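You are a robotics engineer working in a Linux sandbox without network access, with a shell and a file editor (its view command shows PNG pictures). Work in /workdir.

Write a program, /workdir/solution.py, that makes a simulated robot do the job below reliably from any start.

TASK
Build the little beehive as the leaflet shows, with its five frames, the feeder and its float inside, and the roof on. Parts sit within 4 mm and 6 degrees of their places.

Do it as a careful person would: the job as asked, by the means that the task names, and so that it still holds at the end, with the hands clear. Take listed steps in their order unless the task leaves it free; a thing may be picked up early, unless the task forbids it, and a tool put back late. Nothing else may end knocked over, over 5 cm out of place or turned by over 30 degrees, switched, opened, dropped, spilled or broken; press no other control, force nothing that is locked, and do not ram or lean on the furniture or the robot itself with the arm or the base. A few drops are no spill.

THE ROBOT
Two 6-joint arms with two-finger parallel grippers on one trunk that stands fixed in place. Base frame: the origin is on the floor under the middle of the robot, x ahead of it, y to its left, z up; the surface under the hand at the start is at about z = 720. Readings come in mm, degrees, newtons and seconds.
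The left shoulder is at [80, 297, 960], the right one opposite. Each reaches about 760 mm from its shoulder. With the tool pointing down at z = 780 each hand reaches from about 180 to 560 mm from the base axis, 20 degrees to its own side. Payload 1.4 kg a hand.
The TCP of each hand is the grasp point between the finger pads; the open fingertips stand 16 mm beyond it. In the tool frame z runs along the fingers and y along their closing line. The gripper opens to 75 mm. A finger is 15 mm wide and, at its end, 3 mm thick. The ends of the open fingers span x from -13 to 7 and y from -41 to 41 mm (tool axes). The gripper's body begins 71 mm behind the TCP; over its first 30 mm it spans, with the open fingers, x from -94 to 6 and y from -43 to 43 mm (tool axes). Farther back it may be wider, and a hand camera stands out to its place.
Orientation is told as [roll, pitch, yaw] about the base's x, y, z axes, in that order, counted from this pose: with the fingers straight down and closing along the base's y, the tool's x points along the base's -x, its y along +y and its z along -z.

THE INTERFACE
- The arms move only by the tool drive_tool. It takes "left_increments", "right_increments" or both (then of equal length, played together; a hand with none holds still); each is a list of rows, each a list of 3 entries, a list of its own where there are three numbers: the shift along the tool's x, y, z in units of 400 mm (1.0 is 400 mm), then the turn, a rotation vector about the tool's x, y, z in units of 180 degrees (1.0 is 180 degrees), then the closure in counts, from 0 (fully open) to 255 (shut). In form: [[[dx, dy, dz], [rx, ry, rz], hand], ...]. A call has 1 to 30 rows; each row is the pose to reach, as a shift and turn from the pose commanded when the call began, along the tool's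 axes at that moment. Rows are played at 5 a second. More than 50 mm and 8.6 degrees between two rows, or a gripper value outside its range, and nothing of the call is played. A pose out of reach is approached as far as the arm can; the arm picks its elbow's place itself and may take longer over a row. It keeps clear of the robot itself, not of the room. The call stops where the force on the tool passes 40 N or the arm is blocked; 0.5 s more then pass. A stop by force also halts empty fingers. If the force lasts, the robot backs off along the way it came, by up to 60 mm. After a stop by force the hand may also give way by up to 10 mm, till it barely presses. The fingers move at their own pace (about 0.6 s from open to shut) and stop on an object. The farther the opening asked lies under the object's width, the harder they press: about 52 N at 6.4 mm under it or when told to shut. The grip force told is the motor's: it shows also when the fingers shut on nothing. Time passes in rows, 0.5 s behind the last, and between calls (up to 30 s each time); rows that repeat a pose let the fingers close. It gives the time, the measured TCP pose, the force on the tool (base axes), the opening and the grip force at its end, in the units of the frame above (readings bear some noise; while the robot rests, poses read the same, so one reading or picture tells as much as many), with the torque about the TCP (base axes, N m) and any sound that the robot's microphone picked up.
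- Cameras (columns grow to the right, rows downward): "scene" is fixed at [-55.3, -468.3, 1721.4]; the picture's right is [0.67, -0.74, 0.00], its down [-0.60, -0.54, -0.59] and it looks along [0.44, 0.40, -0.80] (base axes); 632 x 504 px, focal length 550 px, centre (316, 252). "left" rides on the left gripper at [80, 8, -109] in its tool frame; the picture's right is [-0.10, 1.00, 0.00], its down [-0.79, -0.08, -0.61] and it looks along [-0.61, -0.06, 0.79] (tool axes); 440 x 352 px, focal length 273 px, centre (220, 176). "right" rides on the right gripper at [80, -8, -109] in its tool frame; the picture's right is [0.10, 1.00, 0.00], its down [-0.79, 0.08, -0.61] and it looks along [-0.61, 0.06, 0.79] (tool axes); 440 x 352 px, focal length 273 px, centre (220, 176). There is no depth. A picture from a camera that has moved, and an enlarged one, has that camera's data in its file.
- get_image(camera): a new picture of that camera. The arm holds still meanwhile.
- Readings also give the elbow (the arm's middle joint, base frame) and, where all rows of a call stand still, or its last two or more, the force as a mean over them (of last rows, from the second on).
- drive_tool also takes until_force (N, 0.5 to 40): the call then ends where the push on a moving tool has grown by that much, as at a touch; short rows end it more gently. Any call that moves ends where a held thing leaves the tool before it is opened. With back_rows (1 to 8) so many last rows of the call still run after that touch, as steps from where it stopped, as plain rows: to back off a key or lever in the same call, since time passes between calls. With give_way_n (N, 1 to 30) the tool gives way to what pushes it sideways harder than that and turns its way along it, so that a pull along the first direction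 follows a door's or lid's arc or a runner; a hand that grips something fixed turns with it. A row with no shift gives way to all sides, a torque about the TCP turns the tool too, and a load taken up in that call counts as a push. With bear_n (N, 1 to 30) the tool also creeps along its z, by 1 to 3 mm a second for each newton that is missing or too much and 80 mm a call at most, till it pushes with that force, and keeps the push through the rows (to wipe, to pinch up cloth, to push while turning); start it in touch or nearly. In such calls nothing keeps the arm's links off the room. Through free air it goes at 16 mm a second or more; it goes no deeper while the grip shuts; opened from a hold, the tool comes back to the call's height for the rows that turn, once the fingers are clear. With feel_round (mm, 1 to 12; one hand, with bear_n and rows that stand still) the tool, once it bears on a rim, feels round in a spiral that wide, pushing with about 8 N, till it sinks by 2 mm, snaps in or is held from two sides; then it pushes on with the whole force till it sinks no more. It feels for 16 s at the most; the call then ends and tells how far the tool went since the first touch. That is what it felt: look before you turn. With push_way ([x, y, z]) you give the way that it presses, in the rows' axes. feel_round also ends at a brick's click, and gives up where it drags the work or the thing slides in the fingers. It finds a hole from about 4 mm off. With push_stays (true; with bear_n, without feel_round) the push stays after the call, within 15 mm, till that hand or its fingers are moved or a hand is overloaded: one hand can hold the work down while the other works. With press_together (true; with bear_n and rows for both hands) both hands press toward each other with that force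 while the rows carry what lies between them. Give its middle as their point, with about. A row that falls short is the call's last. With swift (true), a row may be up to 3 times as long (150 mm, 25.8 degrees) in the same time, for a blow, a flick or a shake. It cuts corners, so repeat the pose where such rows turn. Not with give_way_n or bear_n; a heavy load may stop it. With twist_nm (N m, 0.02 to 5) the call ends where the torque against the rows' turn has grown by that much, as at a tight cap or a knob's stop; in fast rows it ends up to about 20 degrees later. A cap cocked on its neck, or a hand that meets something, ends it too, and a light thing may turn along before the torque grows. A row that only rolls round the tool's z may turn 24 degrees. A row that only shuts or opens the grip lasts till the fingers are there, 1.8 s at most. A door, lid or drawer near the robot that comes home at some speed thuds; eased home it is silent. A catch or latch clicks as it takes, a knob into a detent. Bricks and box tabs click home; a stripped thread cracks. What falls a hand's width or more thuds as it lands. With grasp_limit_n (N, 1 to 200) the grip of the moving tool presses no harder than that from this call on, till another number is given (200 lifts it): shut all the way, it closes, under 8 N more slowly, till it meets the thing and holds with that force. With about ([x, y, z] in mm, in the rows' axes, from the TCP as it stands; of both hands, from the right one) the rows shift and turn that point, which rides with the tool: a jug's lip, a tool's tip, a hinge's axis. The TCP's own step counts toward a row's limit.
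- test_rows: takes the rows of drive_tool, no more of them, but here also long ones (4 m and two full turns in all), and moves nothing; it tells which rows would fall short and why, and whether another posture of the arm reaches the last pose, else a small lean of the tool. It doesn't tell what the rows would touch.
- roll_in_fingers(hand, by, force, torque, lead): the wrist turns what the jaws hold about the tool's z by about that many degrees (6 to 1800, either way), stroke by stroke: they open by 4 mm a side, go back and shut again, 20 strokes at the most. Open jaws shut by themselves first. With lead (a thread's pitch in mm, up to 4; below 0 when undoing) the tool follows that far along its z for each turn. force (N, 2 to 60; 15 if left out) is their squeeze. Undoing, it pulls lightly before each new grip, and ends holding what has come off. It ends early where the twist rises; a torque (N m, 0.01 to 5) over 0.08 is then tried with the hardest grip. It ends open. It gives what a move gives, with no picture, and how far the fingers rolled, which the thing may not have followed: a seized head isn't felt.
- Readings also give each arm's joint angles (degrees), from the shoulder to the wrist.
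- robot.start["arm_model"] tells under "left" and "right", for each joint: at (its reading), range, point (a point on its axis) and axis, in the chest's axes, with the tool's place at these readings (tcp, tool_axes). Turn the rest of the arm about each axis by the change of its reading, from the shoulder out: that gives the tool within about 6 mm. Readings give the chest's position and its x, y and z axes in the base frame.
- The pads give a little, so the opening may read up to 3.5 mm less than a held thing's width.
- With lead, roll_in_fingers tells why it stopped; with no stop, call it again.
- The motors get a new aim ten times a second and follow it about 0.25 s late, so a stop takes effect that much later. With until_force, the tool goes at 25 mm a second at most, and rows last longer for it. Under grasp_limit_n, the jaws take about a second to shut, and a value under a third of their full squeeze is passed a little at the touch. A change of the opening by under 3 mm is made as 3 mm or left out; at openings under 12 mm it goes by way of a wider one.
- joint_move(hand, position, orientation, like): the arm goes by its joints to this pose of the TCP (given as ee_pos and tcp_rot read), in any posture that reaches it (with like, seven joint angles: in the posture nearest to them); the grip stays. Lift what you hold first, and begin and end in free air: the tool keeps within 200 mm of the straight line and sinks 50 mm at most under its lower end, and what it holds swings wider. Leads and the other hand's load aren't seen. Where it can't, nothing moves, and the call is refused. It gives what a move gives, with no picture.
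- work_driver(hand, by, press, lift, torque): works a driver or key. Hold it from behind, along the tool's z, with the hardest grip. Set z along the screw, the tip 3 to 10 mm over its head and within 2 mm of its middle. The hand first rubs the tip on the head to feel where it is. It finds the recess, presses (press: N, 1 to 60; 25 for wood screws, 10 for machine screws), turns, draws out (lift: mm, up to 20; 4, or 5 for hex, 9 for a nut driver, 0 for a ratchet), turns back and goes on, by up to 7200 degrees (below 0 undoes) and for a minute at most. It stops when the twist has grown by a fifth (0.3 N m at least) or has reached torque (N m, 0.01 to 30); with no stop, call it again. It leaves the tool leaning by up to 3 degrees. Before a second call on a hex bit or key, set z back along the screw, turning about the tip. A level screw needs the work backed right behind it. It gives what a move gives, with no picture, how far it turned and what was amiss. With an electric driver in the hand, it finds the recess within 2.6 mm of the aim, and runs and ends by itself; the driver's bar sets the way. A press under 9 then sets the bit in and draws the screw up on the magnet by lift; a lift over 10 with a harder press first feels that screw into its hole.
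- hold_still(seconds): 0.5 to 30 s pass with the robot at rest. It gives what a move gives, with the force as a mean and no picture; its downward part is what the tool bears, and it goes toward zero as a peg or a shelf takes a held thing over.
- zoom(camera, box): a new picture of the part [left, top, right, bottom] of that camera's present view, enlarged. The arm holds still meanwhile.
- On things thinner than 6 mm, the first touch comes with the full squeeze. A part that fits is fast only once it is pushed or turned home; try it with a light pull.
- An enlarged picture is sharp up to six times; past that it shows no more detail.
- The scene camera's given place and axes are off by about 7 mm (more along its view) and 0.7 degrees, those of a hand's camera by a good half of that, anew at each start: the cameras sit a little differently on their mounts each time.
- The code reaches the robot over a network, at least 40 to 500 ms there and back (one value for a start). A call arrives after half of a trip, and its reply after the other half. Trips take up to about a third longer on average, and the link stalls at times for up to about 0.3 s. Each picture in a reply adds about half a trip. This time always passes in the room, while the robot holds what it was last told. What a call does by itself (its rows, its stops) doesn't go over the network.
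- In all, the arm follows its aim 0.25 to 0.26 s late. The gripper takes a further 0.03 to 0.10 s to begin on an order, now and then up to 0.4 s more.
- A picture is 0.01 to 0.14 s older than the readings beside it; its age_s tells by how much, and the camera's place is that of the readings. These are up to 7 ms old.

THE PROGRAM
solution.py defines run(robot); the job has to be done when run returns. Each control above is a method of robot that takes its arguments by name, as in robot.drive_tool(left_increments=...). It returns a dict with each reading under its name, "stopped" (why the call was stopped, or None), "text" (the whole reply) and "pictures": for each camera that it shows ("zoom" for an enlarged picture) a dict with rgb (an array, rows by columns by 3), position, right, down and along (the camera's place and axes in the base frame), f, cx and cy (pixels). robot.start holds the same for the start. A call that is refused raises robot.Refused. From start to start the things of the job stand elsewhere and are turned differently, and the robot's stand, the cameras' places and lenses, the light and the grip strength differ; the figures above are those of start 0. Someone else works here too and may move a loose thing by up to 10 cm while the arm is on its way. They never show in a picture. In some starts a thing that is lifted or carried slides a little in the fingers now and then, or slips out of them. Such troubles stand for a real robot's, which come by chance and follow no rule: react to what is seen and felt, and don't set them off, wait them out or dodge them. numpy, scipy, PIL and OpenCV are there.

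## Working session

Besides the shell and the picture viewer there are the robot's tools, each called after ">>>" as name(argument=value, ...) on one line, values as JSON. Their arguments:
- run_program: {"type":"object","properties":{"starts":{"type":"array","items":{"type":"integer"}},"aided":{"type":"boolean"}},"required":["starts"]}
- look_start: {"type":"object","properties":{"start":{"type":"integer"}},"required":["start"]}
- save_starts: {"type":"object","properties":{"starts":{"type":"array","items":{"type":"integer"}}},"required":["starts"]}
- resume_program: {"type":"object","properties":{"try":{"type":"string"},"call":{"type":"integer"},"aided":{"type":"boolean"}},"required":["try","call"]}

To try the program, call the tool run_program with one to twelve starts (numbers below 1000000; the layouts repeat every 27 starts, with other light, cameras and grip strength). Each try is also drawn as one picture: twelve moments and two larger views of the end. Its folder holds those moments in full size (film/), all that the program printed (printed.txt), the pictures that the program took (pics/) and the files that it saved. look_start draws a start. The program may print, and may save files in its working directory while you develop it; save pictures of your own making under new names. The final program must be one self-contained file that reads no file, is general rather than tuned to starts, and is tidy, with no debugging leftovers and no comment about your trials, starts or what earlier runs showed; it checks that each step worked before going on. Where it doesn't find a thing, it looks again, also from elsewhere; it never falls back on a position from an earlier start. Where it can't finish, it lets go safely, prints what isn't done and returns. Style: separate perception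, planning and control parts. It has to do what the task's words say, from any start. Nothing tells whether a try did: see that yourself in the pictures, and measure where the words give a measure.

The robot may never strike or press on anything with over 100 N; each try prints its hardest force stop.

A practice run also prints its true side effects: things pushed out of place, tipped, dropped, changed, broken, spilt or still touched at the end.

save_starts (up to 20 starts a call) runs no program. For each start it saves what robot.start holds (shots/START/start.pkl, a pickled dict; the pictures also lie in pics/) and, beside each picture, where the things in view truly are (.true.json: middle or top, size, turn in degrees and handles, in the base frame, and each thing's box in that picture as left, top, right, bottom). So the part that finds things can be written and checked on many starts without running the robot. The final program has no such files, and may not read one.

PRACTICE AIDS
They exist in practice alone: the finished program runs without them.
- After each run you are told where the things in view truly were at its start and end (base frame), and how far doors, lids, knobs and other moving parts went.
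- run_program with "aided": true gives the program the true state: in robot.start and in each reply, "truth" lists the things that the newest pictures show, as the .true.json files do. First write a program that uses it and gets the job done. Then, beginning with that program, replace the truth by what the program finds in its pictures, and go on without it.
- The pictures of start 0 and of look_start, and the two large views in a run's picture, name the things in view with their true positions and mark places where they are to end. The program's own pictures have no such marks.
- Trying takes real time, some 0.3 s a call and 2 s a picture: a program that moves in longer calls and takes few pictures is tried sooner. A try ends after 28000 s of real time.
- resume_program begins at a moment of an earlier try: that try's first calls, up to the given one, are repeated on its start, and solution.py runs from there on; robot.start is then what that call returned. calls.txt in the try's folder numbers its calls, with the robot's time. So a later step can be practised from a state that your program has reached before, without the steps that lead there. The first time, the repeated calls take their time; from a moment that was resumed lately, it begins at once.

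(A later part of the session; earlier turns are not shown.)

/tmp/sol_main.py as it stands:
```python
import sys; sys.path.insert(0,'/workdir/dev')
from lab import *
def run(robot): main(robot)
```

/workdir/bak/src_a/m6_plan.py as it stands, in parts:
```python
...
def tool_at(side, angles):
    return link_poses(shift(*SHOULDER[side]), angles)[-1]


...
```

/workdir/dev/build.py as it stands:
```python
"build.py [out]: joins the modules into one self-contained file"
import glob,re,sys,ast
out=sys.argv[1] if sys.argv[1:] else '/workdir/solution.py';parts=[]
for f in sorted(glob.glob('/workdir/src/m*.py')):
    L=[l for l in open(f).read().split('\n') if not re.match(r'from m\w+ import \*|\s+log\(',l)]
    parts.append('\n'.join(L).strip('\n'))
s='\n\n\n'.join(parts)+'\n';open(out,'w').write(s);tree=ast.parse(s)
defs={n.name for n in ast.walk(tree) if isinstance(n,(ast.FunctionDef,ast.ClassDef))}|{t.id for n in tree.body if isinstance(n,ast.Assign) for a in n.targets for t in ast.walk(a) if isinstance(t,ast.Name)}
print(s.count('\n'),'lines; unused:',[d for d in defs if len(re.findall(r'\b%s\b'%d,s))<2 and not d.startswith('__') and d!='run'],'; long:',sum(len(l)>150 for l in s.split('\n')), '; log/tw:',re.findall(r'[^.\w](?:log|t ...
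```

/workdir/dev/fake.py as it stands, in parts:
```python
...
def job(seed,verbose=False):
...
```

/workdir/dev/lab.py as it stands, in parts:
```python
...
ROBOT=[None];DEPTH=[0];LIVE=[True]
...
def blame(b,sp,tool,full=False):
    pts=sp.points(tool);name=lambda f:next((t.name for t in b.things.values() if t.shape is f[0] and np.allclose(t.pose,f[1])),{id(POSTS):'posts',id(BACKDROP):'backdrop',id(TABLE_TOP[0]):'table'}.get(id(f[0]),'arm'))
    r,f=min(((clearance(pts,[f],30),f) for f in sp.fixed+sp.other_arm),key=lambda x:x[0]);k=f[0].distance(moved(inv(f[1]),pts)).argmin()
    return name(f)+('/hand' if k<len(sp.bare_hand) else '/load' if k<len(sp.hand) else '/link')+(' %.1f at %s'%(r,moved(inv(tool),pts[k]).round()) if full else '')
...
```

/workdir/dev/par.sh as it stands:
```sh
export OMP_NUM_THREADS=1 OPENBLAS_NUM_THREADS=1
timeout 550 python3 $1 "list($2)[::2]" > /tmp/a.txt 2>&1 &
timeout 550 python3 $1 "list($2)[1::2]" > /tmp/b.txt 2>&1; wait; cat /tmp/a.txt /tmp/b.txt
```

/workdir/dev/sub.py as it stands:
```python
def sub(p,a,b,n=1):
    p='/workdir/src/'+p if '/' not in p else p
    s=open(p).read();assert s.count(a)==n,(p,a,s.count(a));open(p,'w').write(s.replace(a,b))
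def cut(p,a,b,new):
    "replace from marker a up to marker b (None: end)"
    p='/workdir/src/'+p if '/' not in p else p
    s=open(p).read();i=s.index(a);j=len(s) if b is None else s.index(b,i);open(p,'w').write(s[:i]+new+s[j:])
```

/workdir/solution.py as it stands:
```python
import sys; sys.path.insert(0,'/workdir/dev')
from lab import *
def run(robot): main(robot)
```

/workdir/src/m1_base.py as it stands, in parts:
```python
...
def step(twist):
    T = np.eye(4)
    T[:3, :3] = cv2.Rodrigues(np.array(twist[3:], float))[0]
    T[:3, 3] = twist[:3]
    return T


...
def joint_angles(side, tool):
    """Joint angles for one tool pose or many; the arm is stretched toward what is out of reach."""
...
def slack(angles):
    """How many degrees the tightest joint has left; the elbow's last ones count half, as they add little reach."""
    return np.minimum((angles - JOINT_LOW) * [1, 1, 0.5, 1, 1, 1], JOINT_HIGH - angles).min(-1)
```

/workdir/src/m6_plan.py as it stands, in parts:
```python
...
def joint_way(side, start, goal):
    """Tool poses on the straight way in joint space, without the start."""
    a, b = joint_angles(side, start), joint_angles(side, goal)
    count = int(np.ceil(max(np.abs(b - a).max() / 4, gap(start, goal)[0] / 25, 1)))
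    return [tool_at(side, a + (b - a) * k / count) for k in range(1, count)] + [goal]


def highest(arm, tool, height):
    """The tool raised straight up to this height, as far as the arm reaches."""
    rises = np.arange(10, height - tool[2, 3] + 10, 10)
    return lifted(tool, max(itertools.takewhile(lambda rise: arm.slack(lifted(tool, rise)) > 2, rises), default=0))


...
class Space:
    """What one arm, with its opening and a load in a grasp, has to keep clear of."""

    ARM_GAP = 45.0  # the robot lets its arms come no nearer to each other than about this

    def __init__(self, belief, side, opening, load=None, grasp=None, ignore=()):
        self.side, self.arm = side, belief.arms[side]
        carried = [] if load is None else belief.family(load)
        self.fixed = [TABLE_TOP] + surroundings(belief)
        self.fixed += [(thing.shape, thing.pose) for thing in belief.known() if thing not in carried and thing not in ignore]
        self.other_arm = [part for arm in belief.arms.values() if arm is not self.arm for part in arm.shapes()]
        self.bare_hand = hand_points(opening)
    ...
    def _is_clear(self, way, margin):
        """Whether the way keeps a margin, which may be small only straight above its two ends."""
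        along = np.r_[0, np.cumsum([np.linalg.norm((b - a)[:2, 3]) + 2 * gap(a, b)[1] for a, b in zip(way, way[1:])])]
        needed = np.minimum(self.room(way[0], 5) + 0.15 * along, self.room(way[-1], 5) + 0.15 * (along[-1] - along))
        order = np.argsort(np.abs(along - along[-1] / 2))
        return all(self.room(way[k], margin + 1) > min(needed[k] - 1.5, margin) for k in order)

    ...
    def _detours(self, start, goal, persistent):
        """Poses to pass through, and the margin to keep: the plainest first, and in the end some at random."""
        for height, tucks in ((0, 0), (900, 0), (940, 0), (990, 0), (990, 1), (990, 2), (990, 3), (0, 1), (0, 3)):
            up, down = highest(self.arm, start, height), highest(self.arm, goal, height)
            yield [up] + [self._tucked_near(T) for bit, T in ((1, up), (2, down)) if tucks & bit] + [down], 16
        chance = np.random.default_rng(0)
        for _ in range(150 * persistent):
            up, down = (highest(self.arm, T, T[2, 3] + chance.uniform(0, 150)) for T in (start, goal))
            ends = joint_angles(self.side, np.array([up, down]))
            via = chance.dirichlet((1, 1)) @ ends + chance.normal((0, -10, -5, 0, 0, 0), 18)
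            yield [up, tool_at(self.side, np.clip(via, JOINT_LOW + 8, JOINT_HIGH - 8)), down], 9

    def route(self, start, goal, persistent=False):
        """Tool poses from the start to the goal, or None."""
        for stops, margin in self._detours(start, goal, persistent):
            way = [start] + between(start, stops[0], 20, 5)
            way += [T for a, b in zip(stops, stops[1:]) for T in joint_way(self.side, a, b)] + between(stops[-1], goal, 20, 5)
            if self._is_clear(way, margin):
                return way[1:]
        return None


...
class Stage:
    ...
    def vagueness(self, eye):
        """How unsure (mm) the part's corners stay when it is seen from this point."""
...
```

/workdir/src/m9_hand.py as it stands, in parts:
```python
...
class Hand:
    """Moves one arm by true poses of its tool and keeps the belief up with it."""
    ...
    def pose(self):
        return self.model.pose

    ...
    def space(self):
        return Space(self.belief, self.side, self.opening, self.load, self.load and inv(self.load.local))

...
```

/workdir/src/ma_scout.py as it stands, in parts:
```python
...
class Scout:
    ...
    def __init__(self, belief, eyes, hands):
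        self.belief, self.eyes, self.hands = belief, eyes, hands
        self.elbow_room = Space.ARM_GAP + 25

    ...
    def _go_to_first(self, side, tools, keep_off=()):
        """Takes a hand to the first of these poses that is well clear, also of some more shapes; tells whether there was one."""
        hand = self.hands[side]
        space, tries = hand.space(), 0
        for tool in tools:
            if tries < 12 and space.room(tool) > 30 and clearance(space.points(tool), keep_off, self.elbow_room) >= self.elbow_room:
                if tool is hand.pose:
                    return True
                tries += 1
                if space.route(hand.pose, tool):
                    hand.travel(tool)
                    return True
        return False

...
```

```bash
cd /workdir/dev; cat > t19.py <<'EOF'
from fake import *
import ma_scout
_w=Scout.watch
def watch(s,side,stage,keep_off):
    r=_w(s,side,stage,keep_off);h=s.hands[side]
    W.append((h.robot.step[:9],side[0],r,round(float(stage.vagueness(h.model.camera.pose[:3,3])),2)))
    return r
Scout.watch=watch
_t=Hand.travel
def travel(s,goal):
    way=s.space().route(s.pose,goal,persistent=True)
    if way is not None and s.model.slack(np.array(way)).min()<-3:
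        print('from',joint_angles(s.side,s.pose).round(),'to',joint_angles(s.side,goal).round())
        for T in way[::2]: print('  ',joint_angles(s.side,T).round(),T[:3,3].round())
    _t(s,goal)
Hand.travel=travel
for seed in eval(sys.argv[1]):
    W=[];job(seed);print([w for w in W if not w[2] or w[3]>.6],np.mean([w[3] for w in W]).round(2))
EOF
bash par.sh t19.py "[5,12]"; sed -n 60,158p ../src/m1_base.py
```

```text
from [ 82. -49. 121.  78.  16.  54.] to [-70.  -5.  80.  75.  -0.  -0.]
   [ 82. -47. 116.  81.  16.  54.] [  88. -170. 1059.]
   [ 82. -41. 104.  88.  16.  54.] [  88. -170. 1099.]
   [ 75. -40. 104.  91.  14.  47.] [ 101. -189. 1093.]
   [ 67. -40. 103.  95.  13.  41.] [ 109. -209. 1088.]
   [ 59. -39. 103.  98.  11.  35.] [ 113. -229. 1085.]
   [ 51. -38. 102. 102.  10.  29.] [ 113. -248. 1084.]
   [ 43. -37. 102. 105.   8.  22.] [ 109. -265. 1084.]
   [ 35. -36. 102. 109.   7.  16.] [ 102. -281. 1085.]
   [ 27. -35. 101. 112.   5.  10.] [  93. -293. 1088.]
   [ 19. -34. 101. 116.   4.   4.] [  82. -302. 1092.]
   [ 11. -33. 101. 119.   2.  -3.] [  70. -307. 1097.]
   [  3. -32. 100. 123.   1.  -9.] [  58. -310. 1103.]
   [ -5. -31. 100. 126.  -1. -15.] [  47. -309. 1109.]
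   [-13. -30.  99. 129.  -2. -21.] [  37. -305. 1116.]
   [-21. -29.  99. 133.  -3. -28.] [  29. -299. 1124.]
   [-29. -28.  99. 136.  -5. -34.] [  23. -291. 1132.]
   [-37. -27.  98. 140.  -6. -40.] [  20. -282. 1140.]
   [-45. -26.  98. 143.  -8. -47.] [  20. -272. 1149.]
   [-53. -26.  98. 147.  -9. -53.] [  22. -262. 1158.]
   [-61. -25.  97. 150. -11. -59.] [  27. -253. 1167.]
   [-69. -24.  97. 154. -12. -65.] [  35. -245. 1176.]
   [-77. -23.  96. 157. -14. -72.] [  45. -239. 1186.]
   [-85. -22.  96. 161. -15. -78.] [  57. -235. 1196.]
   [-93. -21.  96. 164. -17. -84.] [  69. -234. 1206.]
   [-101.  -20.   95.  168.  -18.  -90.] [  83. -236. 1216.]
   [-109.  -19.   95.  171.  -20.  -97.] [  96. -241. 1227.]
   [-117.  -18.   95.  175.  -21. -103.] [ 108. -250. 1238.]
   [-125.  -17.   94.  178.  -23. -109.] [ 118. -262. 1249.]
   [-121.  -16.   93.  171.  -21. -101.] [ 103. -265. 1227.]
   [-117.  -15.   92.  164.  -19.  -94.] [  89. -273. 1206.]
   [-113.  -14.   90.  157.  -18.  -86.] [  76. -286. 1186.]
   [-109.  -13.   89.  149.  -16.  -78.] [  64. -303. 1168.]
   [-105.  -12.   88.  142.  -15.  -70.] [  56. -324. 1152.]
   [-101.  -11.   87.  135.  -13.  -62.] [  50. -348. 1138.]
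   [-97. -10.  85. 128. -11. -55.] [  48. -374. 1126.]
   [-93. -10.  84. 121. -10. -47.] [  50. -404. 1117.]
   [-90.  -9.  83. 113.  -8. -39.] [  57. -434. 1110.]
   [-86.  -8.  81. 106.  -6. -31.] [  69. -466. 1106.]
   [-82.  -7.  80.  99.  -5. -23.] [  85. -497. 1105.]
   [-78.  -6.  79.  92.  -3. -16.] [ 107. -527. 1108.]
   [-74.  -5.  78.  85.  -2.  -8.] [ 133. -556. 1114.]
   [-70.  -4.  76.  78.  -0.  -0.] [ 163. -582. 1124.]
5 ok 375,170 37s 282 end wal[site 9 [ 327   -5 -166]] end wal[aside cork right 25 [ 363 -450]] {('limit', 'end wall 2', 'clear_for', 'watch', 'park'): -86}
[('end wall ', 'r', True, 0.71), ('end wall ', 'r', False, 0.83), ('back wall', 'r', True, 0.97), ('front wal', 'r', True, 1.43), ('entrance ', 'r', True, 5.0), ('runner 1', 'r', True, 0.8), ('runner 2', 'r', True, 0.86), ('feeder', 'l', True, 0.85), ('float', 'l', False, 4.26), ('float', 'l', False, 4.26), ('cork', 'l', True, 1.31)] 1.32
from [ -67.  -50.  123.   80.  -18. -104.] to [70. -5. 80. 75.  0.  0.]
   [ -67.  -48.  119.   83.  -18. -104.] [ 128.  161. 1059.]
   [ -64.  -46.  114.   87.  -17. -101.] [ 131.  171. 1069.]
   [-58. -45. 114.  90. -16. -93.] [ 133.  191. 1061.]
   [-52. -44. 114.  93. -15. -85.] [ 131.  211. 1055.]
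   [-45. -43. 113.  97. -14. -77.] [ 127.  230. 1051.]
   [-39. -42. 113. 100. -13. -69.] [ 120.  248. 1049.]
   [-33. -41. 112. 103. -12. -61.] [ 110.  264. 1049.]
   [-26. -40. 112. 106. -11. -53.] [  99.  277. 1051.]
   [-20. -39. 111. 110. -10. -45.] [  86.  288. 1054.]
   [-13. -38. 111. 113.  -9. -37.] [  72.  295. 1059.]
   [ -7. -37. 111. 116.  -7. -29.] [  59.  300. 1066.]
   [ -1. -36. 110. 120.  -6. -21.] [  46.  303. 1073.]
   [  6. -36. 110. 123.  -5. -13.] [  34.  303. 1082.]
   [ 12. -35. 109. 126.  -4.  -5.] [  23.  301. 1091.]
   [ 18. -34. 109. 129.  -3.   2.] [  14.  296. 1100.]
   [ 25. -33. 109. 133.  -2.  10.] [   6.  291. 1110.]
   [ 31. -32. 108. 136.  -1.  18.] [   1.  284. 1120.]
   [ 37. -31. 108. 139.   0.  26.] [  -3.  276. 1130.]
   [ 44. -30. 107. 143.   1.  34.] [  -4.  268. 1140.]
   [ 50. -29. 107. 146.   2.  42.] [  -4.  260. 1149.]
   [ 56. -28. 106. 149.   3.  50.] [  -1.  252. 1159.]
   [ 63. -27. 106. 152.   4.  58.] [   3.  244. 1168.]
   [ 69. -26. 106. 156.   5.  66.] [  10.  237. 1177.]
   [ 75. -25. 105. 159.   6.  74.] [  18.  231. 1185.]
   [ 82. -24. 105. 162.   8.  82.] [  28.  226. 1194.]
   [ 88. -23. 104. 166.   9.  90.] [  39.  223. 1203.]
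   [ 94. -23. 104. 169.  10.  98.] [  51.  222. 1212.]
   [ 92. -21. 102. 162.   9.  90.] [  45.  239. 1191.]
   [ 90. -20.  99. 154.   8.  82.] [  41.  260. 1173.]
   [ 89. -18.  97. 147.   7.  74.] [  39.  283. 1155.]
   [ 87. -17.  95. 140.   7.  66.] [  40.  310. 1140.]
   [ 85. -15.  93. 132.   6.  59.] [  43.  338. 1126.]
   [ 83. -14.  91. 125.   5.  51.] [  49.  368. 1115.]
   [ 81. -12.  88. 118.   4.  43.] [  59.  400. 1107.]
   [ 79. -11.  86. 110.   3.  35.] [  71.  433. 1102.]
   [ 77.  -9.  84. 103.   3.  27.] [  86.  467. 1100.]
   [75. -8. 82. 96.  2. 20.] [ 105.  501. 1102.]
   [73. -6. 80. 88.  1. 12.] [ 126.  534. 1107.]
   [71. -5. 77. 81.  0.  4.] [ 150.  567. 1117.]
   [70. -5. 80. 75.  0.  0.] [ 163.  582. 1114.]
12 ok 425,320 44s 270 end wal[site 15 [ 332  150 -148]] {('limit', 'feeder', 'clear_for', 'watch', 'park'): -81}
[('end wall ', 'r', True, 0.7), ('end wall ', 'r', True, 0.82), ('back wall', 'r', True, 0.63), ('front wal', 'r', True, 0.69), ('entrance ', 'r', True, 5.0), ('runner 1', 'r', True, 0.7), ('frame 2', 'r', False, 0.58), ('frame 2', 'r', False, 0.58), ('frame 3', 'r', True, 0.62), ('frame 5', 'l', True, 0.64), ('feeder', 'l', False, 1.84), ('feeder', 'l', True, 1.25), ('float', 'l', False, 3.01), ('float', 'l', False, 3.01), ('cork', 'r', True, 1.84)] 1.22
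    out = np.eye(4)
    out[:3, :3] = T[:3, :3].T
    out[:3, 3] = -T[:3, 3] @ T[:3, :3]
    return out


def moved(T, points):
    return np.asarray(points, float) @ T[:3, :3].T + T[:3, 3]


def adjoint(T):
    """Takes a twist in the axes of T to one in the base frame."""
    R, (x, y, z) = T[:3, :3], T[:3, 3]
    A = np.zeros((6, 6))
    A[:3, :3] = A[3:, 3:] = R
    A[:3, 3:] = np.array([[0, -z, y], [z, 0, -x], [-y, x, 0]]) @ R
    return A


def gap(A, B):
    """Distance (mm) and angle (degrees) between two poses."""
    twist = twist_of(inv(A) @ B)
    return np.linalg.norm(twist[:3]), np.linalg.norm(twist[3:]) / DEG


def between(A, B, mm, degrees):
    """Poses on the straight way from A (left out) to B, in steps of at most this size."""
    distance, angle = gap(A, B)
    count = max(1, int(np.ceil(max(distance / mm, angle / degrees))))
    twist = twist_of(inv(A) @ B)
    return [A @ step(twist * k / count) for k in range(1, count + 1)]


def yaw_of(T):
    return np.arctan2(T[1, 0], T[0, 0]) / DEG


def on_table(x, y, yaw=0.0):
    """A pose on the table; arrays give an array of poses."""
    T = turn("z", yaw)
    T[..., 0, 3], T[..., 1, 3], T[..., 2, 3] = x, y, TABLE
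    return T


def lifted(T, height):
    return shift(0, 0, height) @ T


DOWN = turn("y", 180)


def pose_from_reading(position, rpy):
    return shift(*position) @ turn("z", rpy[2]) @ turn("y", rpy[1]) @ turn("x", rpy[0]) @ DOWN


# The arm: each joint as (offset from the one before, axis); the fingers lie beside the roll axis.
UPPER_ARM, FOREARM, ELBOW_OFFSET, WRIST, HAND, HAND_OFFSET = 264.0, 245.0, 60.0, 73.9, 166.5, 44.0
JOINTS = (((0, 0, 0), "z"), ((20, 0, 0), "y"), ((0, 0, UPPER_ARM), "y"),
          ((-ELBOW_OFFSET, 0, FOREARM), "y"), ((0, 0, WRIST), "x"), ((0, 0, 0), "z"))
SHOULDER = {"left": np.array([60.0, 300.0, 960.0]), "right": np.array([60.0, -300.0, 960.0])}
JOINT_LOW = np.array([-110.0, -88.0, 26.0, -88.0, -88.0, -118.0])
JOINT_HIGH = np.array([110.0, 118.0, 175.0, 88.0, 88.0, 118.0])


def link_poses(base, angles):
    """The poses of the six links and, last, of the tool."""
    poses = [base]
    for (offset, axis), angle in zip(JOINTS, angles):
        poses.append(poses[-1] @ shift(*offset) @ turn(axis, angle))
    return poses[1:] + [poses[-1] @ shift(HAND_OFFSET, 0, HAND)]


def tool_at(side, angles):
    return link_poses(shift(*SHOULDER[side]), angles)[-1]


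def joint_angles(side, tool):
    """Joint angles for one tool pose or many; the arm is stretched toward what is out of reach."""
    across, fingers, position = (np.moveaxis(tool[..., :3, k], -1, 0) for k in (0, 2, 3))
    x, y, z = (position[k] - HAND * fingers[k] - HAND_OFFSET * across[k] - SHOULDER[side][k] for k in range(3))
    pan = np.arctan2(y, x)
    cos, sin = np.cos(pan), np.sin(pan)
    swing = np.arcsin(np.clip(sin * fingers[0] - cos * fingers[1], -1, 1))
    pitch = np.arctan2(cos * fingers[0] + sin * fingers[1], fingers[2]) % (2 * np.pi)
    out = np.hypot(x, y) - JOINTS[1][0][0] - WRIST * np.sin(pitch)
    up = z - WRIST * np.cos(pitch)
    lower = np.hypot(FOREARM, ELBOW_OFFSET)
    bend = np.arccos(np.clip((out ** 2 + up ** 2 - UPPER_ARM ** 2 - lower ** 2) / (2 * UPPER_ARM * lower), -1, 1))
    lift = np.arctan2(out, up) - np.arctan2(lower * np.sin(bend), UPPER_ARM + lower * np.cos(bend))
    elbow = bend + np.arctan2(ELBOW_OFFSET, FOREARM)
    radial, sideways = cos * across[0] + sin * across[1], cos * across[1] - sin * across[0]
    roll = np.arctan2(np.cos(swing) * sideways + np.sin(swing) * (np.sin(pitch) * radial + np.cos(pitch) * across[2]),
                      np.cos(pitch) * radial - np.sin(pitch) * across[2])
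    return np.stack([pan, lift, elbow, pitch - lift - elbow, swing, roll], -1) / DEG


def slack(angles):
    """How many degrees the tightest joint has left; the elbow's last ones count half, as they add little reach."""
    return np.minimum((angles - JOINT_LOW) * [1, 1, 0.5, 1, 1, 1], JOINT_HIGH - angles).min(-1)
```

```bash
cd /workdir/dev; cat > /tmp/e2.py <<'EOF'
import sys;sys.path.insert(0,'/workdir/dev')
from sub import *
sub('m6_plan.py','''        chance = np.random.default_rng(0)
''','''        up, down = highest(self.arm, start, 990), highest(self.arm, goal, 990)
        ends = joint_angles(self.side, np.array([up, down]))
        for pan, rest in ((1, 0), (0, 1), (0.5, 0), (0.5, 1), (1, 0.4)):
            yield [up, tool_at(self.side, ends[0] + (ends[1] - ends[0]) * np.r_[pan, [rest] * 5]), down], 16
        chance = np.random.default_rng(0)
''')
sub('m6_plan.py','''            if self._is_clear(way, margin):
''','''            if (slack(joint_angles(self.side, np.array(stops[1:-1]).reshape(-1, 4, 4))) > 0).all() and self._is_clear(way, margin):
''')
EOF
python3 /tmp/e2.py; cat > t19.py <<'EOF'
from fake import *
import ma_scout
_w=Scout.watch
def watch(s,side,stage,keep_off):
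    s.elbow_room=ER
    r=_w(s,side,stage,keep_off);h=s.hands[side]
    W[h.robot.step[:9]]=round(float(stage.vagueness(h.model.camera.pose[:3,3])),2) if r else None
    return r
Scout.watch=watch
_r=Space.route
def route(s,a,b,persistent=False):
    w=_r(s,a,b)
    if w is None and persistent:
        way=[a]+joint_way(s.side,a,b);T=min(way,key=s.room)
        w=_r(s,a,b,True)
        print('hard',joint_angles(s.side,a).round(),joint_angles(s.side,b).round(),blame(ROBOT[0].B.belief,s,T,True),w is not None)
    return w
Space.route=route
for seed,ER in eval(sys.argv[1]):
    W={};job(seed);print(ER,*['%s %s;'%w for w in W.items() if not w[1] or w[1]>.6])
EOF
bash par.sh t19.py "[(s,e) for e in (45,58,70) for s in (5,12,7,0)]"
```

```text
hard [ 82. -49. 121.  78.  16.  54.] [-70.  -5.  80.  75.  -0.  -0.] table/hand 30.0 at [  6. -41.  16.] True
hard [-92. -28. 119.  68. -26. -77.] [70. -5. 80. 75.  0.  0.] table/hand 30.0 at [ 7. 41. 16.] True
5 ok 375,170 35s 285 
45 back wall 0.68; front wal 1.43; entrance  5.0; runner 1 0.67; feeder 0.8; float None; cork 1.31;
hard [104. -33. 116.  81.  30.  89.] [-70.  -5.  80.  75.  -0.  -0.] arm/hand 26.6 at [-22.  44.   2.] True
7 ok 475,170 35s 283 
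45 back wall 0.66; front wal 0.69; entrance  4.1; runner 1 0.71; feeder 0.8; cork 1.11;
hard [ 82. -49. 121.  78.  16.  54.] [-70.  -5.  80.  75.  -0.  -0.] table/hand 30.0 at [  6. -41.  16.] True
hard [-92. -28. 119.  68. -26. -77.] [70. -5. 80. 75.  0.  0.] table/hand 30.0 at [ 6. 41. 16.] True
5 ok 375,170 33s 284 
58 back wall 0.91; front wal 1.43; entrance  5.0; runner 1 0.67; feeder 0.8; float None; cork 1.31;
hard [104. -33. 116.  81.  30.  89.] [-70.  -5.  80.  75.  -0.  -0.] arm/hand 26.6 at [-22.  44.   2.] True
7 ok 475,170 36s 283 
58 back wall 0.66; front wal 0.69; entrance  4.1; runner 1 0.71; feeder 0.8; cork 1.11;
hard [ 82. -49. 121.  78.  16.  54.] [-70.  -5.  80.  75.  -0.  -0.] table/hand 30.0 at [  6. -41.  16.] True
5 ok 375,170 35s 281 
70 back wall 0.97; front wal 1.43; entrance  5.0; runner 1 0.8; runner 2 0.65; feeder 0.85; float None; cork 1.31;
hard [104. -33. 116.  81.  30.  89.] [-70.  -5.  80.  75.  -0.  -0.] arm/hand 26.6 at [-22.  44.   2.] True
7 ok 475,170 40s 283 
70 back wall 1.05; front wal 0.69; entrance  4.1; runner 1 0.73; feeder 0.8; float 3.68; cork 1.11;
hard [88. 21. 98. 52. 51. 98.] [-70.  -5.  80.  75.  -0.  -0.] arm/hand -15.0 at [  9.  26. -62.] False
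hard [ -60.  -50.  121.   80.   -9. -106.] [70. -5. 80. 75.  0.  0.] table/hand 30.0 at [ 6. 41. 16.] True
12 ok 425,320 44s 266 
45 end wall  0.85; back wall 0.63; front wal 0.69; entrance  5.0; feeder 1.16; float None; cork 1.84;
hard [-44.  49.  66.  34. -27. -37.] [-13.  -8. 122.  36.  28.  40.] back wall/load -4.9 at [84. -7. 54.] True
0 ok 475,370 42s 282 
45 end wall  0.76; back wall 0.71; front wal 0.68; entrance  5.0; runner 1 0.69; feeder 1.05; cork None;
hard [88. 21. 98. 52. 51. 98.] [-70.  -5.  80.  75.  -0.  -0.] arm/hand -15.0 at [  9.  26. -62.] False
12 ok 425,320 42s 268 
58 end wall  0.85; back wall 0.63; front wal 0.69; entrance  5.0; frame 3 0.61; feeder 1.25; float None; cork 1.84;
0 ok 475,370 40s 277 
58 end wall  0.76; back wall 0.71; front wal 0.68; entrance  5.0; runner 1 0.69; frame 4 0.63; feeder 1.05; cork None;
12 ok 425,320 39s 269 
70 end wall  0.82; back wall 0.63; front wal 0.69; entrance  5.0; runner 1 0.7; frame 2 None; frame 3 0.62; frame 5 0.64; feeder 1.25; float None; cork 1.84;
0 ok 475,370 39s 277 
70 end wall  0.76; back wall 0.71; front wal 0.68; entrance  5.0; runner 1 0.69; frame 4 0.63; feeder 1.24; cork None;
```

```bash
cd /workdir/dev; cat > /tmp/e3.py <<'EOF'
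import sys;sys.path.insert(0,'/workdir/dev')
from sub import *
sub('m6_plan.py','ARM_GAP = 45.0','ARM_GAP = 42.0')
sub('ma_scout.py','Space.ARM_GAP + 25','Space.ARM_GAP + 17')
sub('ma_scout.py','''                    hand.travel(tool)
                    return True
''','''                    with contextlib.suppress(Blocked):
                        hand.travel(tool)
                        return True
''')
EOF
python3 /tmp/e3.py; sed -n 1,30p ../src/m1_base.py; cat ../src/m4_track.py
```

```text
"""Builds the little beehive with two arms.

Parts of this file, in order: geometry, the kit's shapes, perception (belief, tracking, search),
planning, control, and the job itself. Units are mm, degrees (radians in twists) and seconds.
"""
import functools
import itertools

import cv2
import numpy as np
from scipy import linalg, sparse
from scipy.sparse import csgraph

# ======================================================================================
# Geometry: poses are 4x4 matrices, twists are (shift, rotation vector)
# ======================================================================================

TABLE = 720.0
SIDES = ("left", "right")
DEG = np.pi / 180


def step(twist):
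    T = np.eye(4)
    T[:3, :3] = cv2.Rodrigues(np.array(twist[3:], float))[0]
    T[:3, 3] = twist[:3]
    return T


def step_within(twist, limits):
from m3_belief import *

# ======================================================================================
# Perception 2: tracking. The shapes' edges are laid over a picture, matched to edges of the
# right colours, and the belief is corrected by what is left between them.
# ======================================================================================


def colour_features(rgb):
    r, g, b = np.moveaxis(np.log(rgb.astype(np.float32) + 12), -1, 0)
    return np.stack([r - g, b - g, (r + g + b) / 3], -1)


def sample(image, uv):
    flat = (uv.reshape(len(uv), -1, 2) - 0.5).astype(np.float32)
    values = cv2.remap(image, flat[..., 0], flat[..., 1], cv2.INTER_LINEAR, borderMode=cv2.BORDER_REPLICATE)
    return values.reshape(uv.shape[:-1] + image.shape[2:])


def cast(shapes, origin, rays):
    """For each ray: how far it gets, which shape it hits (-1: none), the material, and 1 if a side face."""
    depth = np.where(rays[:, 2] < -1e-3, (TABLE - 2 - origin[2]) / np.minimum(rays[:, 2], -1e-3), 1e5)
    owner, material, side = np.full(len(rays), -1), np.zeros(len(rays), int), np.zeros(len(rays), int)
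    for k, (shape, T) in enumerate(shapes):
        start, inverse = (origin - T[:3, 3]) @ T[:3, :3], 1 / (T[:3, :3].T @ rays.T + 1e-12)
        a, b = (shape.bounds - start)[..., None] * inverse
        leave = np.maximum(a, b).min(0)
        near = np.nonzero((np.minimum(a, b).max(0) < np.minimum(leave, depth)) & (leave > 0))[0]
        if not len(near):
            continue
        a, b = ((corner - start).T[..., None] * inverse[:, None, near] for corner in (shape.low, shape.high))
        enter = np.minimum(a, b)
        reach = enter.max(0)
        reach[(reach > np.maximum(a, b).min(0)) | (reach < 0)] = 1e9
        box, column = reach.argmin(0), np.arange(len(near))
        closer = reach[box, column] < depth[near]
        hit, box, column = near[closer], box[closer], column[closer]
        depth[hit], owner[hit], material[hit] = reach[box, column], k, shape.material[box]
        side[hit] = np.abs(T[2, enter[:, box, column].argmax(0)]) < 0.6
    return depth, owner, material, side


class Picture:
    """A picture with its camera, which may be shrunk for coarse work."""

    def __init__(self, camera, rgb, focal, centre, table_colour):
        self.camera, self.rgb, self.focal, self.centre = camera, rgb, focal, np.array(centre, float)
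        self.size = np.array(rgb.shape[1::-1])
        self.table_colour = table_colour
        self.smooth = cv2.GaussianBlur(rgb.astype(np.float32), (0, 0), 0.7)

    def shrunk(self, factor):
        width, height = self.size // factor
        small = cv2.resize(self.rgb[:height * factor, :width * factor], (width, height), interpolation=cv2.INTER_AREA)
        return self if factor == 1 else Picture(self.camera, small, self.focal / factor, self.centre / factor, self.table_colour)

    def colours(self, uv):
        return colour_features(sample(self.smooth, uv)) - self.table_colour

    def project(self, points):
        local = moved(inv(self.camera.pose), points)
        depth = np.maximum(local[..., 2], 1e-3)
        return self.centre + self.focal * local[..., :2] / depth[..., None], depth

    def inside(self, uv, margin=0):
        return ((uv > margin) & (uv < self.size - margin)).all(-1)

    def rays(self, uv):
        """Rays through pixels, scaled so that the way along them is the depth."""
        return np.c_[(uv - self.centre) / self.focal, np.ones(len(uv))] @ self.camera.pose[:3, :3].T

    def cast(self, shapes, uv):
        return cast(shapes, self.camera.pose[:3, 3], self.rays(uv))

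    def pixels(self, spacing, low=(0, 0), high=None):
        high = self.size if high is None else high
        return np.stack(np.meshgrid(*(np.arange(a + spacing / 2, b, spacing) for a, b in zip(low, high))), -1)


def colour_misfit(colours, material, side):
    """Squared distance in hue from a material, in units of its spread, which is wider in the shade.

    Gloss changes how rich a colour shows, so some of that is forgiven.
    """
    expected = COLOUR[material, side]
    hue = expected[..., :2]
    richness = np.clip((colours[..., :2] * hue).sum(-1) / ((hue ** 2).sum(-1) + 1e-6), 0.8, 1.35)
    shade = 1 + 1.6 * np.maximum(np.minimum(expected[..., 2], -0.5) - 0.15 - colours[..., 2], 0)
    return ((colours[..., :2] - richness[..., None] * hue) ** 2).sum(-1) / (COLOUR_SPREAD[material] * shade) ** 2


class Edges:
    """The edge samples that should show in a picture, and the edges found across each of them."""

    SPACING, ASIDE, REACH = 5.0, 1.8, 13

    def __init__(self, picture, things, shapes):
        self.picture = picture
        columns = [self._samples(k, thing) for k, thing in enumerate(things)]
        self.thing, self.edge, self.points, self.uv, self.depth, self.normal = (np.concatenate(c) for c in zip(*columns))
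        self.keep(picture.cast(shapes, self.uv)[0] > self.depth - 1.2)
        sides = [picture.cast(shapes, self.uv + sign * self.ASIDE * self.normal) for sign in (-1, 1)]
        owner, self.material, self.side = (np.stack([s[k] for s in sides], 1) for k in (1, 2, 3))
        contrast = np.diff(COLOUR[self.material, self.side], axis=1)[:, 0]
        self.keep((owner == self.thing[:, None]).any(1) & (self.material != MATERIAL["robot"]).all(1)
                  & ((np.abs(contrast).max(1) > 0.12) | (owner < 0).any(1)))
        if len(self.uv):
            self._find_candidates()

    def keep(self, mask):
        for name, value in vars(self).items():
            if isinstance(value, np.ndarray):
                setattr(self, name, value[mask])

    def _samples(self, k, thing):
        shape, T = thing.shape, thing.pose
        points = moved(T, shape.points)
        uv, depth = self.picture.project(points)
        along = self.picture.project(points + SAMPLE_STEP * shape.along @ T[:3, :3].T)[0] - uv
        length = np.linalg.norm(along, axis=1) + 1e-9
        shown = (depth > 30) & self.picture.inside(uv, 5) & (points[:, 2] > TABLE + 2)
        chosen = shown & (np.diff(np.cumsum(np.minimum(length, self.SPACING) * shown) // self.SPACING, prepend=0) > 0)
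        normal = (along / length[:, None])[:, ::-1] * [1, -1]
        return np.full(chosen.sum(), k), (shape.edge + 1000 * k)[chosen], points[chosen], uv[chosen], depth[chosen], normal[chosen]

    def _find_candidates(self):
        """Across each sample: where the picture has edges, and how well the colours on both sides fit."""
        across = np.arange(-self.REACH - 2, self.REACH + 2.1, 0.5)
        along = self.normal[:, ::-1] * [-1, 1]
        uv = self.uv[:, None] + across[:, None] * self.normal[:, None]
        profile = sum(sample(self.picture.smooth, uv + d * along[:, None]) for d in (-1.5, 0, 1.5)) / 3
        slope = np.linalg.norm(profile[:, 2:] - profile[:, :-2], axis=2)
        before, middle, after = slope[:, 2:-4], slope[:, 3:-3], slope[:, 4:-2]
        strength = middle / (profile[:, 4:-4].mean(2) + 25)
        peak = (middle > before) & (middle >= after) & (strength > 0.025)
        self.offsets = across[4:-4] + 0.25 * (before - after) / np.minimum(before - 2 * middle + after, -1e-6) * peak
        colours = colour_features(profile) - self.picture.table_colour
        both = colours[:, :-8], colours[:, 8:]
        fit = peak * np.minimum(strength / 0.07, 1)
        for k, colour in enumerate(both):
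            material, side = self.material[:, k, None], self.side[:, k, None]
            fit = fit * np.maximum(np.exp(-colour_misfit(colour, material, side) / 5), np.where(material == 0, 0.3, 0.01))
        expected = np.diff(COLOUR[self.material, self.side][..., 2], axis=1)
        self.fit = fit * np.maximum(np.exp(-((both[1] - both[0])[..., 2] - expected) ** 2 / 0.5), 0.15)

    def gradient(self):
        """How each sample moves across its edge (pixels) with a twist of its thing in the base frame."""
        C, picture = self.picture.camera.pose, self.picture
        local = np.c_[self.normal * picture.focal, -((self.uv - picture.centre) * self.normal).sum(1)]
        way = local / self.depth[:, None] @ C[:3, :3].T
        return np.c_[way, np.cross(self.points, way)]

    def match(self, expected, window):
        """The likeliest offset of each sample's edge near the expected one, and the trust in it."""
        weights = self.fit * np.exp(-0.5 * ((self.offsets - expected[:, None]) / window[:, None]) ** 2)
        total = weights.sum(1)
        return (weights * self.offsets).sum(1) / (total + 1e-9), total / (total + 0.06)


class View:
    """One picture's part in a round of fitting: its edge samples as linear functions of the belief."""

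    SHAPE_ERROR = 0.2

    def __init__(self, belief, picture, things, others, widest):
        self.edges = edges = Edges(picture, things, [(thing.shape, thing.pose) for thing in things] + others)
        shown, column = np.unique(edges.thing, return_inverse=True)
        self.D = np.concatenate([belief.relative(things[k], picture.camera) for k in shown] + [np.zeros((0, len(belief.cov)))])
        self.A = np.zeros((len(edges.uv), len(self.D)))
        np.put_along_axis(self.A, 6 * column[:, None] + np.arange(6), edges.gradient(), 1)
        vague = np.sqrt(np.maximum(((self.A @ (self.D @ belief.cov @ self.D.T)) * self.A).sum(1), 0))
        blur = self.SHAPE_ERROR * picture.focal / edges.depth
        self.least = np.hypot(0.72, blur)
        self.window = np.maximum(np.clip(1.5 * vague + 1, 1, min(widest, 7)), self.least)
        self.shared = (0.25 ** 2 + blur ** 2) / 2

    def pull(self, twists, trust):
        """The information and the pull of the edges that match once the things have moved by these twists."""
        offsets, matched = self.edges.match(self.A @ twists, self.window)
        variance = self.window ** 2 / 2 + np.bincount(self.edges.edge, matched)[self.edges.edge] * self.shared
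        weighted = self.A.T * (trust[self.edges.thing] * matched / variance)
        self.window = np.maximum(self.window * 0.76, self.least)
        return weighted @ self.A, weighted @ offsets

    def tally(self, twists, count):
        """For each thing: how many samples found their edge, and how many there are."""
        matched = self.edges.match(self.A @ twists, np.maximum(self.window, 1.15 * self.least))[1]
        return np.bincount(self.edges.thing, matched, count), np.bincount(self.edges.thing, minlength=count)


class Fit:
    """Corrects the belief by pictures: from shrunk ones and wide windows, where it is vague, down to the full ones."""

    def __init__(self, belief, pictures, ignored=()):
        self.belief, self.pictures, self.things = belief, pictures, belief.known()
        self.others = belief.robot_shapes()
        self.trust = np.array([thing not in ignored for thing in self.things])
        self.change, self.gain = np.zeros(len(belief.cov)), None
        self.found, self.count = np.zeros((2, len(pictures), len(self.things)))
        reach = np.array([self._vagueness(picture) for picture in pictures])
        for _ in range(6 if self.things else 0):
            factor = np.clip(np.ceil(reach / 6), 1, 4).astype(int)
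            last = reach.max() < 1.6 and self.gain is not None
            self._round([picture.shrunk(f) for picture, f in zip(pictures, factor)], reach / factor)
            reach = np.minimum(reach / 2.2, np.where(factor == 1, 1.5, 6.0 * (factor - 1)))
            if last or self.gain is None:
                break
        if self.gain is not None:
            D, K = self.gain
            B = belief.cov @ D.T
            belief.cov -= B @ ((K + K.T) / 2) @ B.T

    def _vagueness(self, picture):
        """How far (pixels) the vaguest thing in view may show from where it is believed to be."""
        worst = 0.0
        for thing in self.things:
            middle = thing.middle
            uv, depth = picture.project(middle)
            if picture.inside(uv, -60) and depth > 30:
                A = picture.camera.pose[:3, :2].T @ adjoint(shift(*-middle))[:3] @ self.belief.relative(thing, picture.camera)
                worst = max(worst, np.sqrt(np.diag(A @ self.belief.cov @ A.T).max()) * picture.focal / depth)
        return 1.5 * worst + 1

    def _round(self, pictures, widest):
        views = {k: View(self.belief, picture, self.things, self.others, widest[k]) for k, picture in enumerate(pictures)}
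        views = {k: view for k, view in views.items() if len(view.A) >= 6}
        if not views:
            return
        D = np.concatenate([view.D for view in views.values()])
        S, cuts = D @ self.belief.cov @ D.T, np.cumsum([len(view.D) for view in views.values()])[:-1]
        done, twists = D @ self.change, np.zeros(len(D))
        for _ in range(9):
            blocks, pulls = zip(*(view.pull(part, self.trust) for view, part in zip(views.values(), np.split(twists, cuts))))
            H = linalg.block_diag(*blocks)
            system = np.eye(len(D)) + H @ S
            pull = np.linalg.solve(system, np.concatenate(pulls) + H @ done)
            twists = S @ pull - done
        for (k, view), part in zip(views.items(), np.split(twists, cuts)):
            self.found[k], self.count[k] = view.tally(part, len(self.things))
        change = self.belief.cov @ (D.T @ pull)
        self.belief.correct(change - self.change)
        self.change, self.gain = change, (D, np.linalg.solve(system, H))

    def seen(self, things):
        """The share of these things' edge samples that found an edge, and how many there were."""
        chosen = [thing in things for thing in self.things]
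        count = self.count[:, chosen].sum()
        return self.found[:, chosen].sum() / max(count, 1), count

    def evidence(self, things):
        """Edges found count for these things' poses, edges missed against them."""
        share, count = self.seen(things)
        return (share - 0.55) * count

    def shows(self, things):
        share, count = self.seen(things)
        return count >= 10 and share >= 0.5

    def denies(self, things):
        share, count = self.seen(things)
        return count >= 10 and share < 0.5
```

```bash
cd /workdir; sed -i 's/^import functools$/import contextlib\nimport functools/' src/m1_base.py; cp solution.py dev/sol_main.py; python3 dev/build.py; python3 -c "import solution"
```

```text
2440 lines; unused: [] ; long: 3 ; log/tw: []
```

>>> run_program(starts=[13,5,28])

```text
start 13: the program ran to its end; ended at 1271 s after 830 calls; force stops 0; side effects: none; picture: runs/029_start13/film.png
truly, at the start (base frame, mm): hive floor middle [353.0, 139.0, 785.0], turned -88.0 degrees; hive end wall middle [375.0, 530.0, 785.0], turned -90.0 degrees; hive end wall middle [375.0, 493.0, 785.0], turned -90.0 degrees; hive front wall middle [375.0, 449.0, 785.0], turned 0.0 degrees; hive back wall middle [375.0, 396.0, 785.0], turned 0.0 degrees; notched runner middle [375.0, 353.0, 743.0], turned 0.0 degrees; notched runner middle [375.0, 320.0, 743.0], turned 0.0 degrees; comb frame middle [405.0, -22.0, 774.0], turned -90.0 degrees; comb frame middle [405.0, -62.0, 774.0], turned -90.0 degrees; comb frame middle [405.0, -102.0, 774.0], turned -90.0 degrees; comb frame middle [405.0, -142.0, 774.0], turned -90.0 degrees; comb frame middle [405.0, -182.0, 774.0], turned -90.0 degrees; syrup feeder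 middle [405.0, -222.0, 774.0], turned -90.0 degrees; feeder float middle [262.0, -97.0, 726.0], turned -138.0 degrees; entrance block middle [205.0, 145.0, 735.0], turned 99.0 degrees; crown board middle [331.0, 718.0, 734.0], turned 96.0 degrees
truly, at the end (base frame, mm): hive floor middle [386.0, 150.0, 785.0], turned -94.0 degrees; hive end wall middle [413.0, 255.0, 792.0], turned -94.0 degrees; hive front wall middle [336.0, 153.0, 792.0], turned 86.0 degrees; entrance block middle [318.0, 156.0, 750.0], turned 86.0 degrees; crown board middle [405.0, 149.0, 859.0], turned 86.0 degrees; feed hole cork middle [406.0, 149.0, 858.0], turned 71.0 degrees; hive roof middle [406.0, 150.0, 867.0], turned -94.0 degrees
the floor has been moved
the hive is built

start 5: the program ran to its end; ended at 1030 s after 756 calls; force stops 0; side effects: none; picture: runs/029_start5/film.png
truly, at the start (base frame, mm): hive floor middle [293.0, 14.0, 785.0], turned -86.0 degrees; hive end wall middle [375.0, 380.0, 785.0], turned -90.0 degrees; hive end wall middle [375.0, 343.0, 785.0], turned -90.0 degrees; hive front wall middle [375.0, 299.0, 785.0], turned 0.0 degrees; hive back wall middle [375.0, 246.0, 785.0], turned 0.0 degrees; notched runner middle [375.0, 203.0, 743.0], turned 0.0 degrees; notched runner middle [375.0, 170.0, 743.0], turned 0.0 degrees; comb frame middle [405.0, -172.0, 774.0], turned -90.0 degrees; comb frame middle [405.0, -212.0, 774.0], turned -90.0 degrees; comb frame middle [405.0, -252.0, 774.0], turned -90.0 degrees; comb frame middle [405.0, -292.0, 774.0], turned -90.0 degrees; comb frame middle [405.0, -332.0, 774.0], turned -90.0 degrees; syrup feeder middle [405.0, -372.0, 774.0], turned -90.0 degrees; entrance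 block middle [193.0, 360.0, 735.0], turned -31.0 degrees; crown board middle [442.0, 559.0, 734.0], turned -117.0 degrees; feed hole cork middle [489.0, -77.0, 732.0], turned -171.0 degrees
truly, at the end (base frame, mm): hive floor middle [329.0, 15.0, 785.0], turned -164.0 degrees; hive end wall middle [436.0, 24.0, 792.0], turned -164.0 degrees; hive end wall middle [232.0, -32.0, 792.0], turned -164.0 degrees; hive front wall middle [316.0, 63.0, 792.0], turned 16.0 degrees; hive back wall middle [352.0, -71.0, 792.0], turned -164.0 degrees; notched runner middle [351.0, -65.0, 828.0], turned 16.0 degrees; comb frame middle [406.0, 17.0, 795.0], turned 15.0 degrees; comb frame middle [378.0, 9.0, 795.0], turned 15.0 degrees; comb frame middle [349.0, 1.0, 795.0], turned 15.0 degrees; comb frame middle [320.0, -7.0, 795.0], turned 15.0 degrees; comb frame middle [291.0, -15.0, 795.0], turned 15.0 degrees; syrup feeder middle [263.0, -24.0, 795.0], turned 15.0 degrees; entrance block middle [310.0, 80.0, 750.0], turned 16.0 degrees; crown board middle [333.0, -4.0, 859.0], turned -164.0 degrees; feed hole cork middle [296.0, -448.0, 732.0], turned -81.0 degrees; hive roof middle [446.0, -584.0, 754.0], turned -170.0 degrees
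giving up, can't find: floor; not done: crown board, cork, roof

start 28: the program ran to its end; ended at 1034 s after 787 calls; force stops 0; side effects: none; picture: runs/029_start28/film.png
truly, at the start (base frame, mm): hive floor middle [475.0, 43.0, 785.0], turned -81.0 degrees; hive end wall middle [525.0, 430.0, 785.0], turned -90.0 degrees; hive end wall middle [525.0, 393.0, 785.0], turned -90.0 degrees; hive front wall middle [525.0, 349.0, 785.0], turned 0.0 degrees; hive back wall middle [525.0, 296.0, 785.0], turned 0.0 degrees; notched runner middle [525.0, 253.0, 743.0], turned 0.0 degrees; notched runner middle [525.0, 220.0, 743.0], turned 0.0 degrees; comb frame middle [555.0, -122.0, 774.0], turned -90.0 degrees; comb frame middle [555.0, -162.0, 774.0], turned -90.0 degrees; comb frame middle [555.0, -202.0, 774.0], turned -90.0 degrees; comb frame middle [555.0, -242.0, 774.0], turned -90.0 degrees; comb frame middle [555.0, -282.0, 774.0], turned -90.0 degrees; syrup feeder middle [555.0, -322.0, 774.0], turned -90.0 degrees; feeder float middle [355.0, -189.0, 726.0], turned -141.0 degrees; entrance block middle [338.0, 241.0, 735.0], turned 118.0 degrees; crown board middle [493.0, 624.0, 734.0], turned -132.0 degrees
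truly, at the end (base frame, mm): hive floor middle [405.0, 59.0, 785.0], turned -175.0 degrees; hive end wall middle [302.0, 29.0, 792.0], turned -175.0 degrees; hive back wall middle [415.0, -28.0, 792.0], turned -175.0 degrees; comb frame middle [424.0, 42.0, 794.0], turned 6.0 degrees; comb frame middle [394.0, 40.0, 794.0], turned 6.0 degrees; crown board middle [408.0, 41.0, 859.0], turned -174.0 degrees; feed hole cork middle [407.0, 42.0, 858.0], turned -124.0 degrees; hive roof middle [408.0, 43.0, 867.0], turned 5.0 degrees
the hive is built
```

View /workdir/runs/029_start5/film.png

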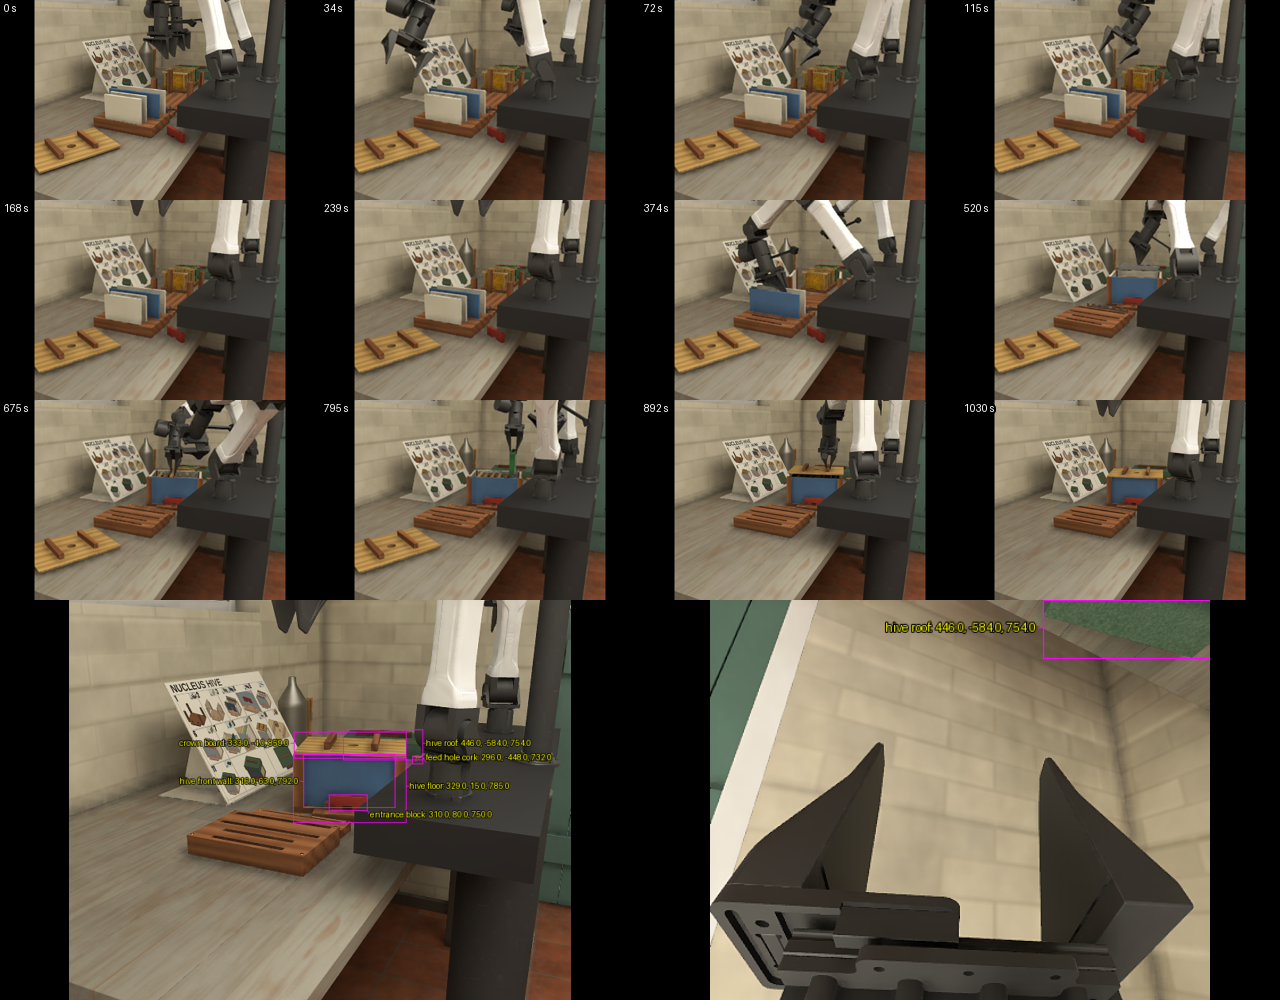

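```bash
cd /workdir/runs/029_start5; ls | head; tail -130 calls.txt | cut -c1-110 | head -70; ls pics | tail -90 | grep png | head -20
```

```text
calls.txt
film
film.png
pics
printed.txt
solution.py
627 785.2 s drive_tool
628 786.8 s drive_tool
629 786.8 s get_image
630 788.2 s drive_tool
631 790.4 s drive_tool
632 790.4 s get_image
633 795.4 s drive_tool
634 796.3 s drive_tool
635 796.4 s get_image
636 796.5 s zoom
637 796.5 s zoom
638 799.2 s drive_tool
639 799.2 s get_image
640 799.3 s zoom
641 801.3 s drive_tool
642 801.4 s get_image
643 801.4 s zoom
644 805.2 s drive_tool
645 805.2 s get_image
646 805.3 s zoom
647 807.4 s drive_tool
648 807.4 s get_image
649 807.5 s zoom
650 809.6 s drive_tool
651 809.7 s get_image
652 809.8 s zoom
653 811.8 s drive_tool
654 811.9 s get_image
655 812.0 s zoom
656 813.8 s drive_tool
657 813.8 s get_image
658 813.9 s zoom
659 816.1 s drive_tool
660 818.5 s drive_tool
661 818.6 s get_image
662 818.6 s zoom
663 818.7 s zoom
664 822.3 s drive_tool
665 823.4 s drive_tool
666 827.0 s drive_tool
667 827.1 s get_image
668 828.1 s drive_tool
669 829.6 s drive_tool
670 829.7 s get_image
671 831.3 s drive_tool
672 833.7 s drive_tool
673 833.8 s get_image
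674 837.4 s drive_tool
675 838.4 s drive_tool
676 838.4 s get_image
677 838.5 s zoom
678 838.6 s zoom
679 841.6 s drive_tool
680 841.7 s get_image
681 841.8 s zoom
682 841.9 s zoom
683 844.2 s drive_tool
684 844.3 s get_image
685 844.3 s zoom
686 844.4 s zoom
687 846.2 s drive_tool
688 848.4 s drive_tool
689 848.5 s get_image
690 848.5 s zoom
691 848.6 s zoom
692 854.7 s drive_tool
693 860.1 s drive_tool
694 861.6 s drive_tool
695 866.9 s drive_tool
696 867.0 s get_image
705_right.png
706_zoom.png
709_right.png
710_zoom.png
711_zoom.png
715_right.png
718_right.png
721_right.png
725_right.png
726_zoom.png
727_zoom.png
729_right.png
730_zoom.png
731_zoom.png
733_right.png
734_zoom.png
735_zoom.png
738_right.png
739_zoom.png
740_zoom.png
```

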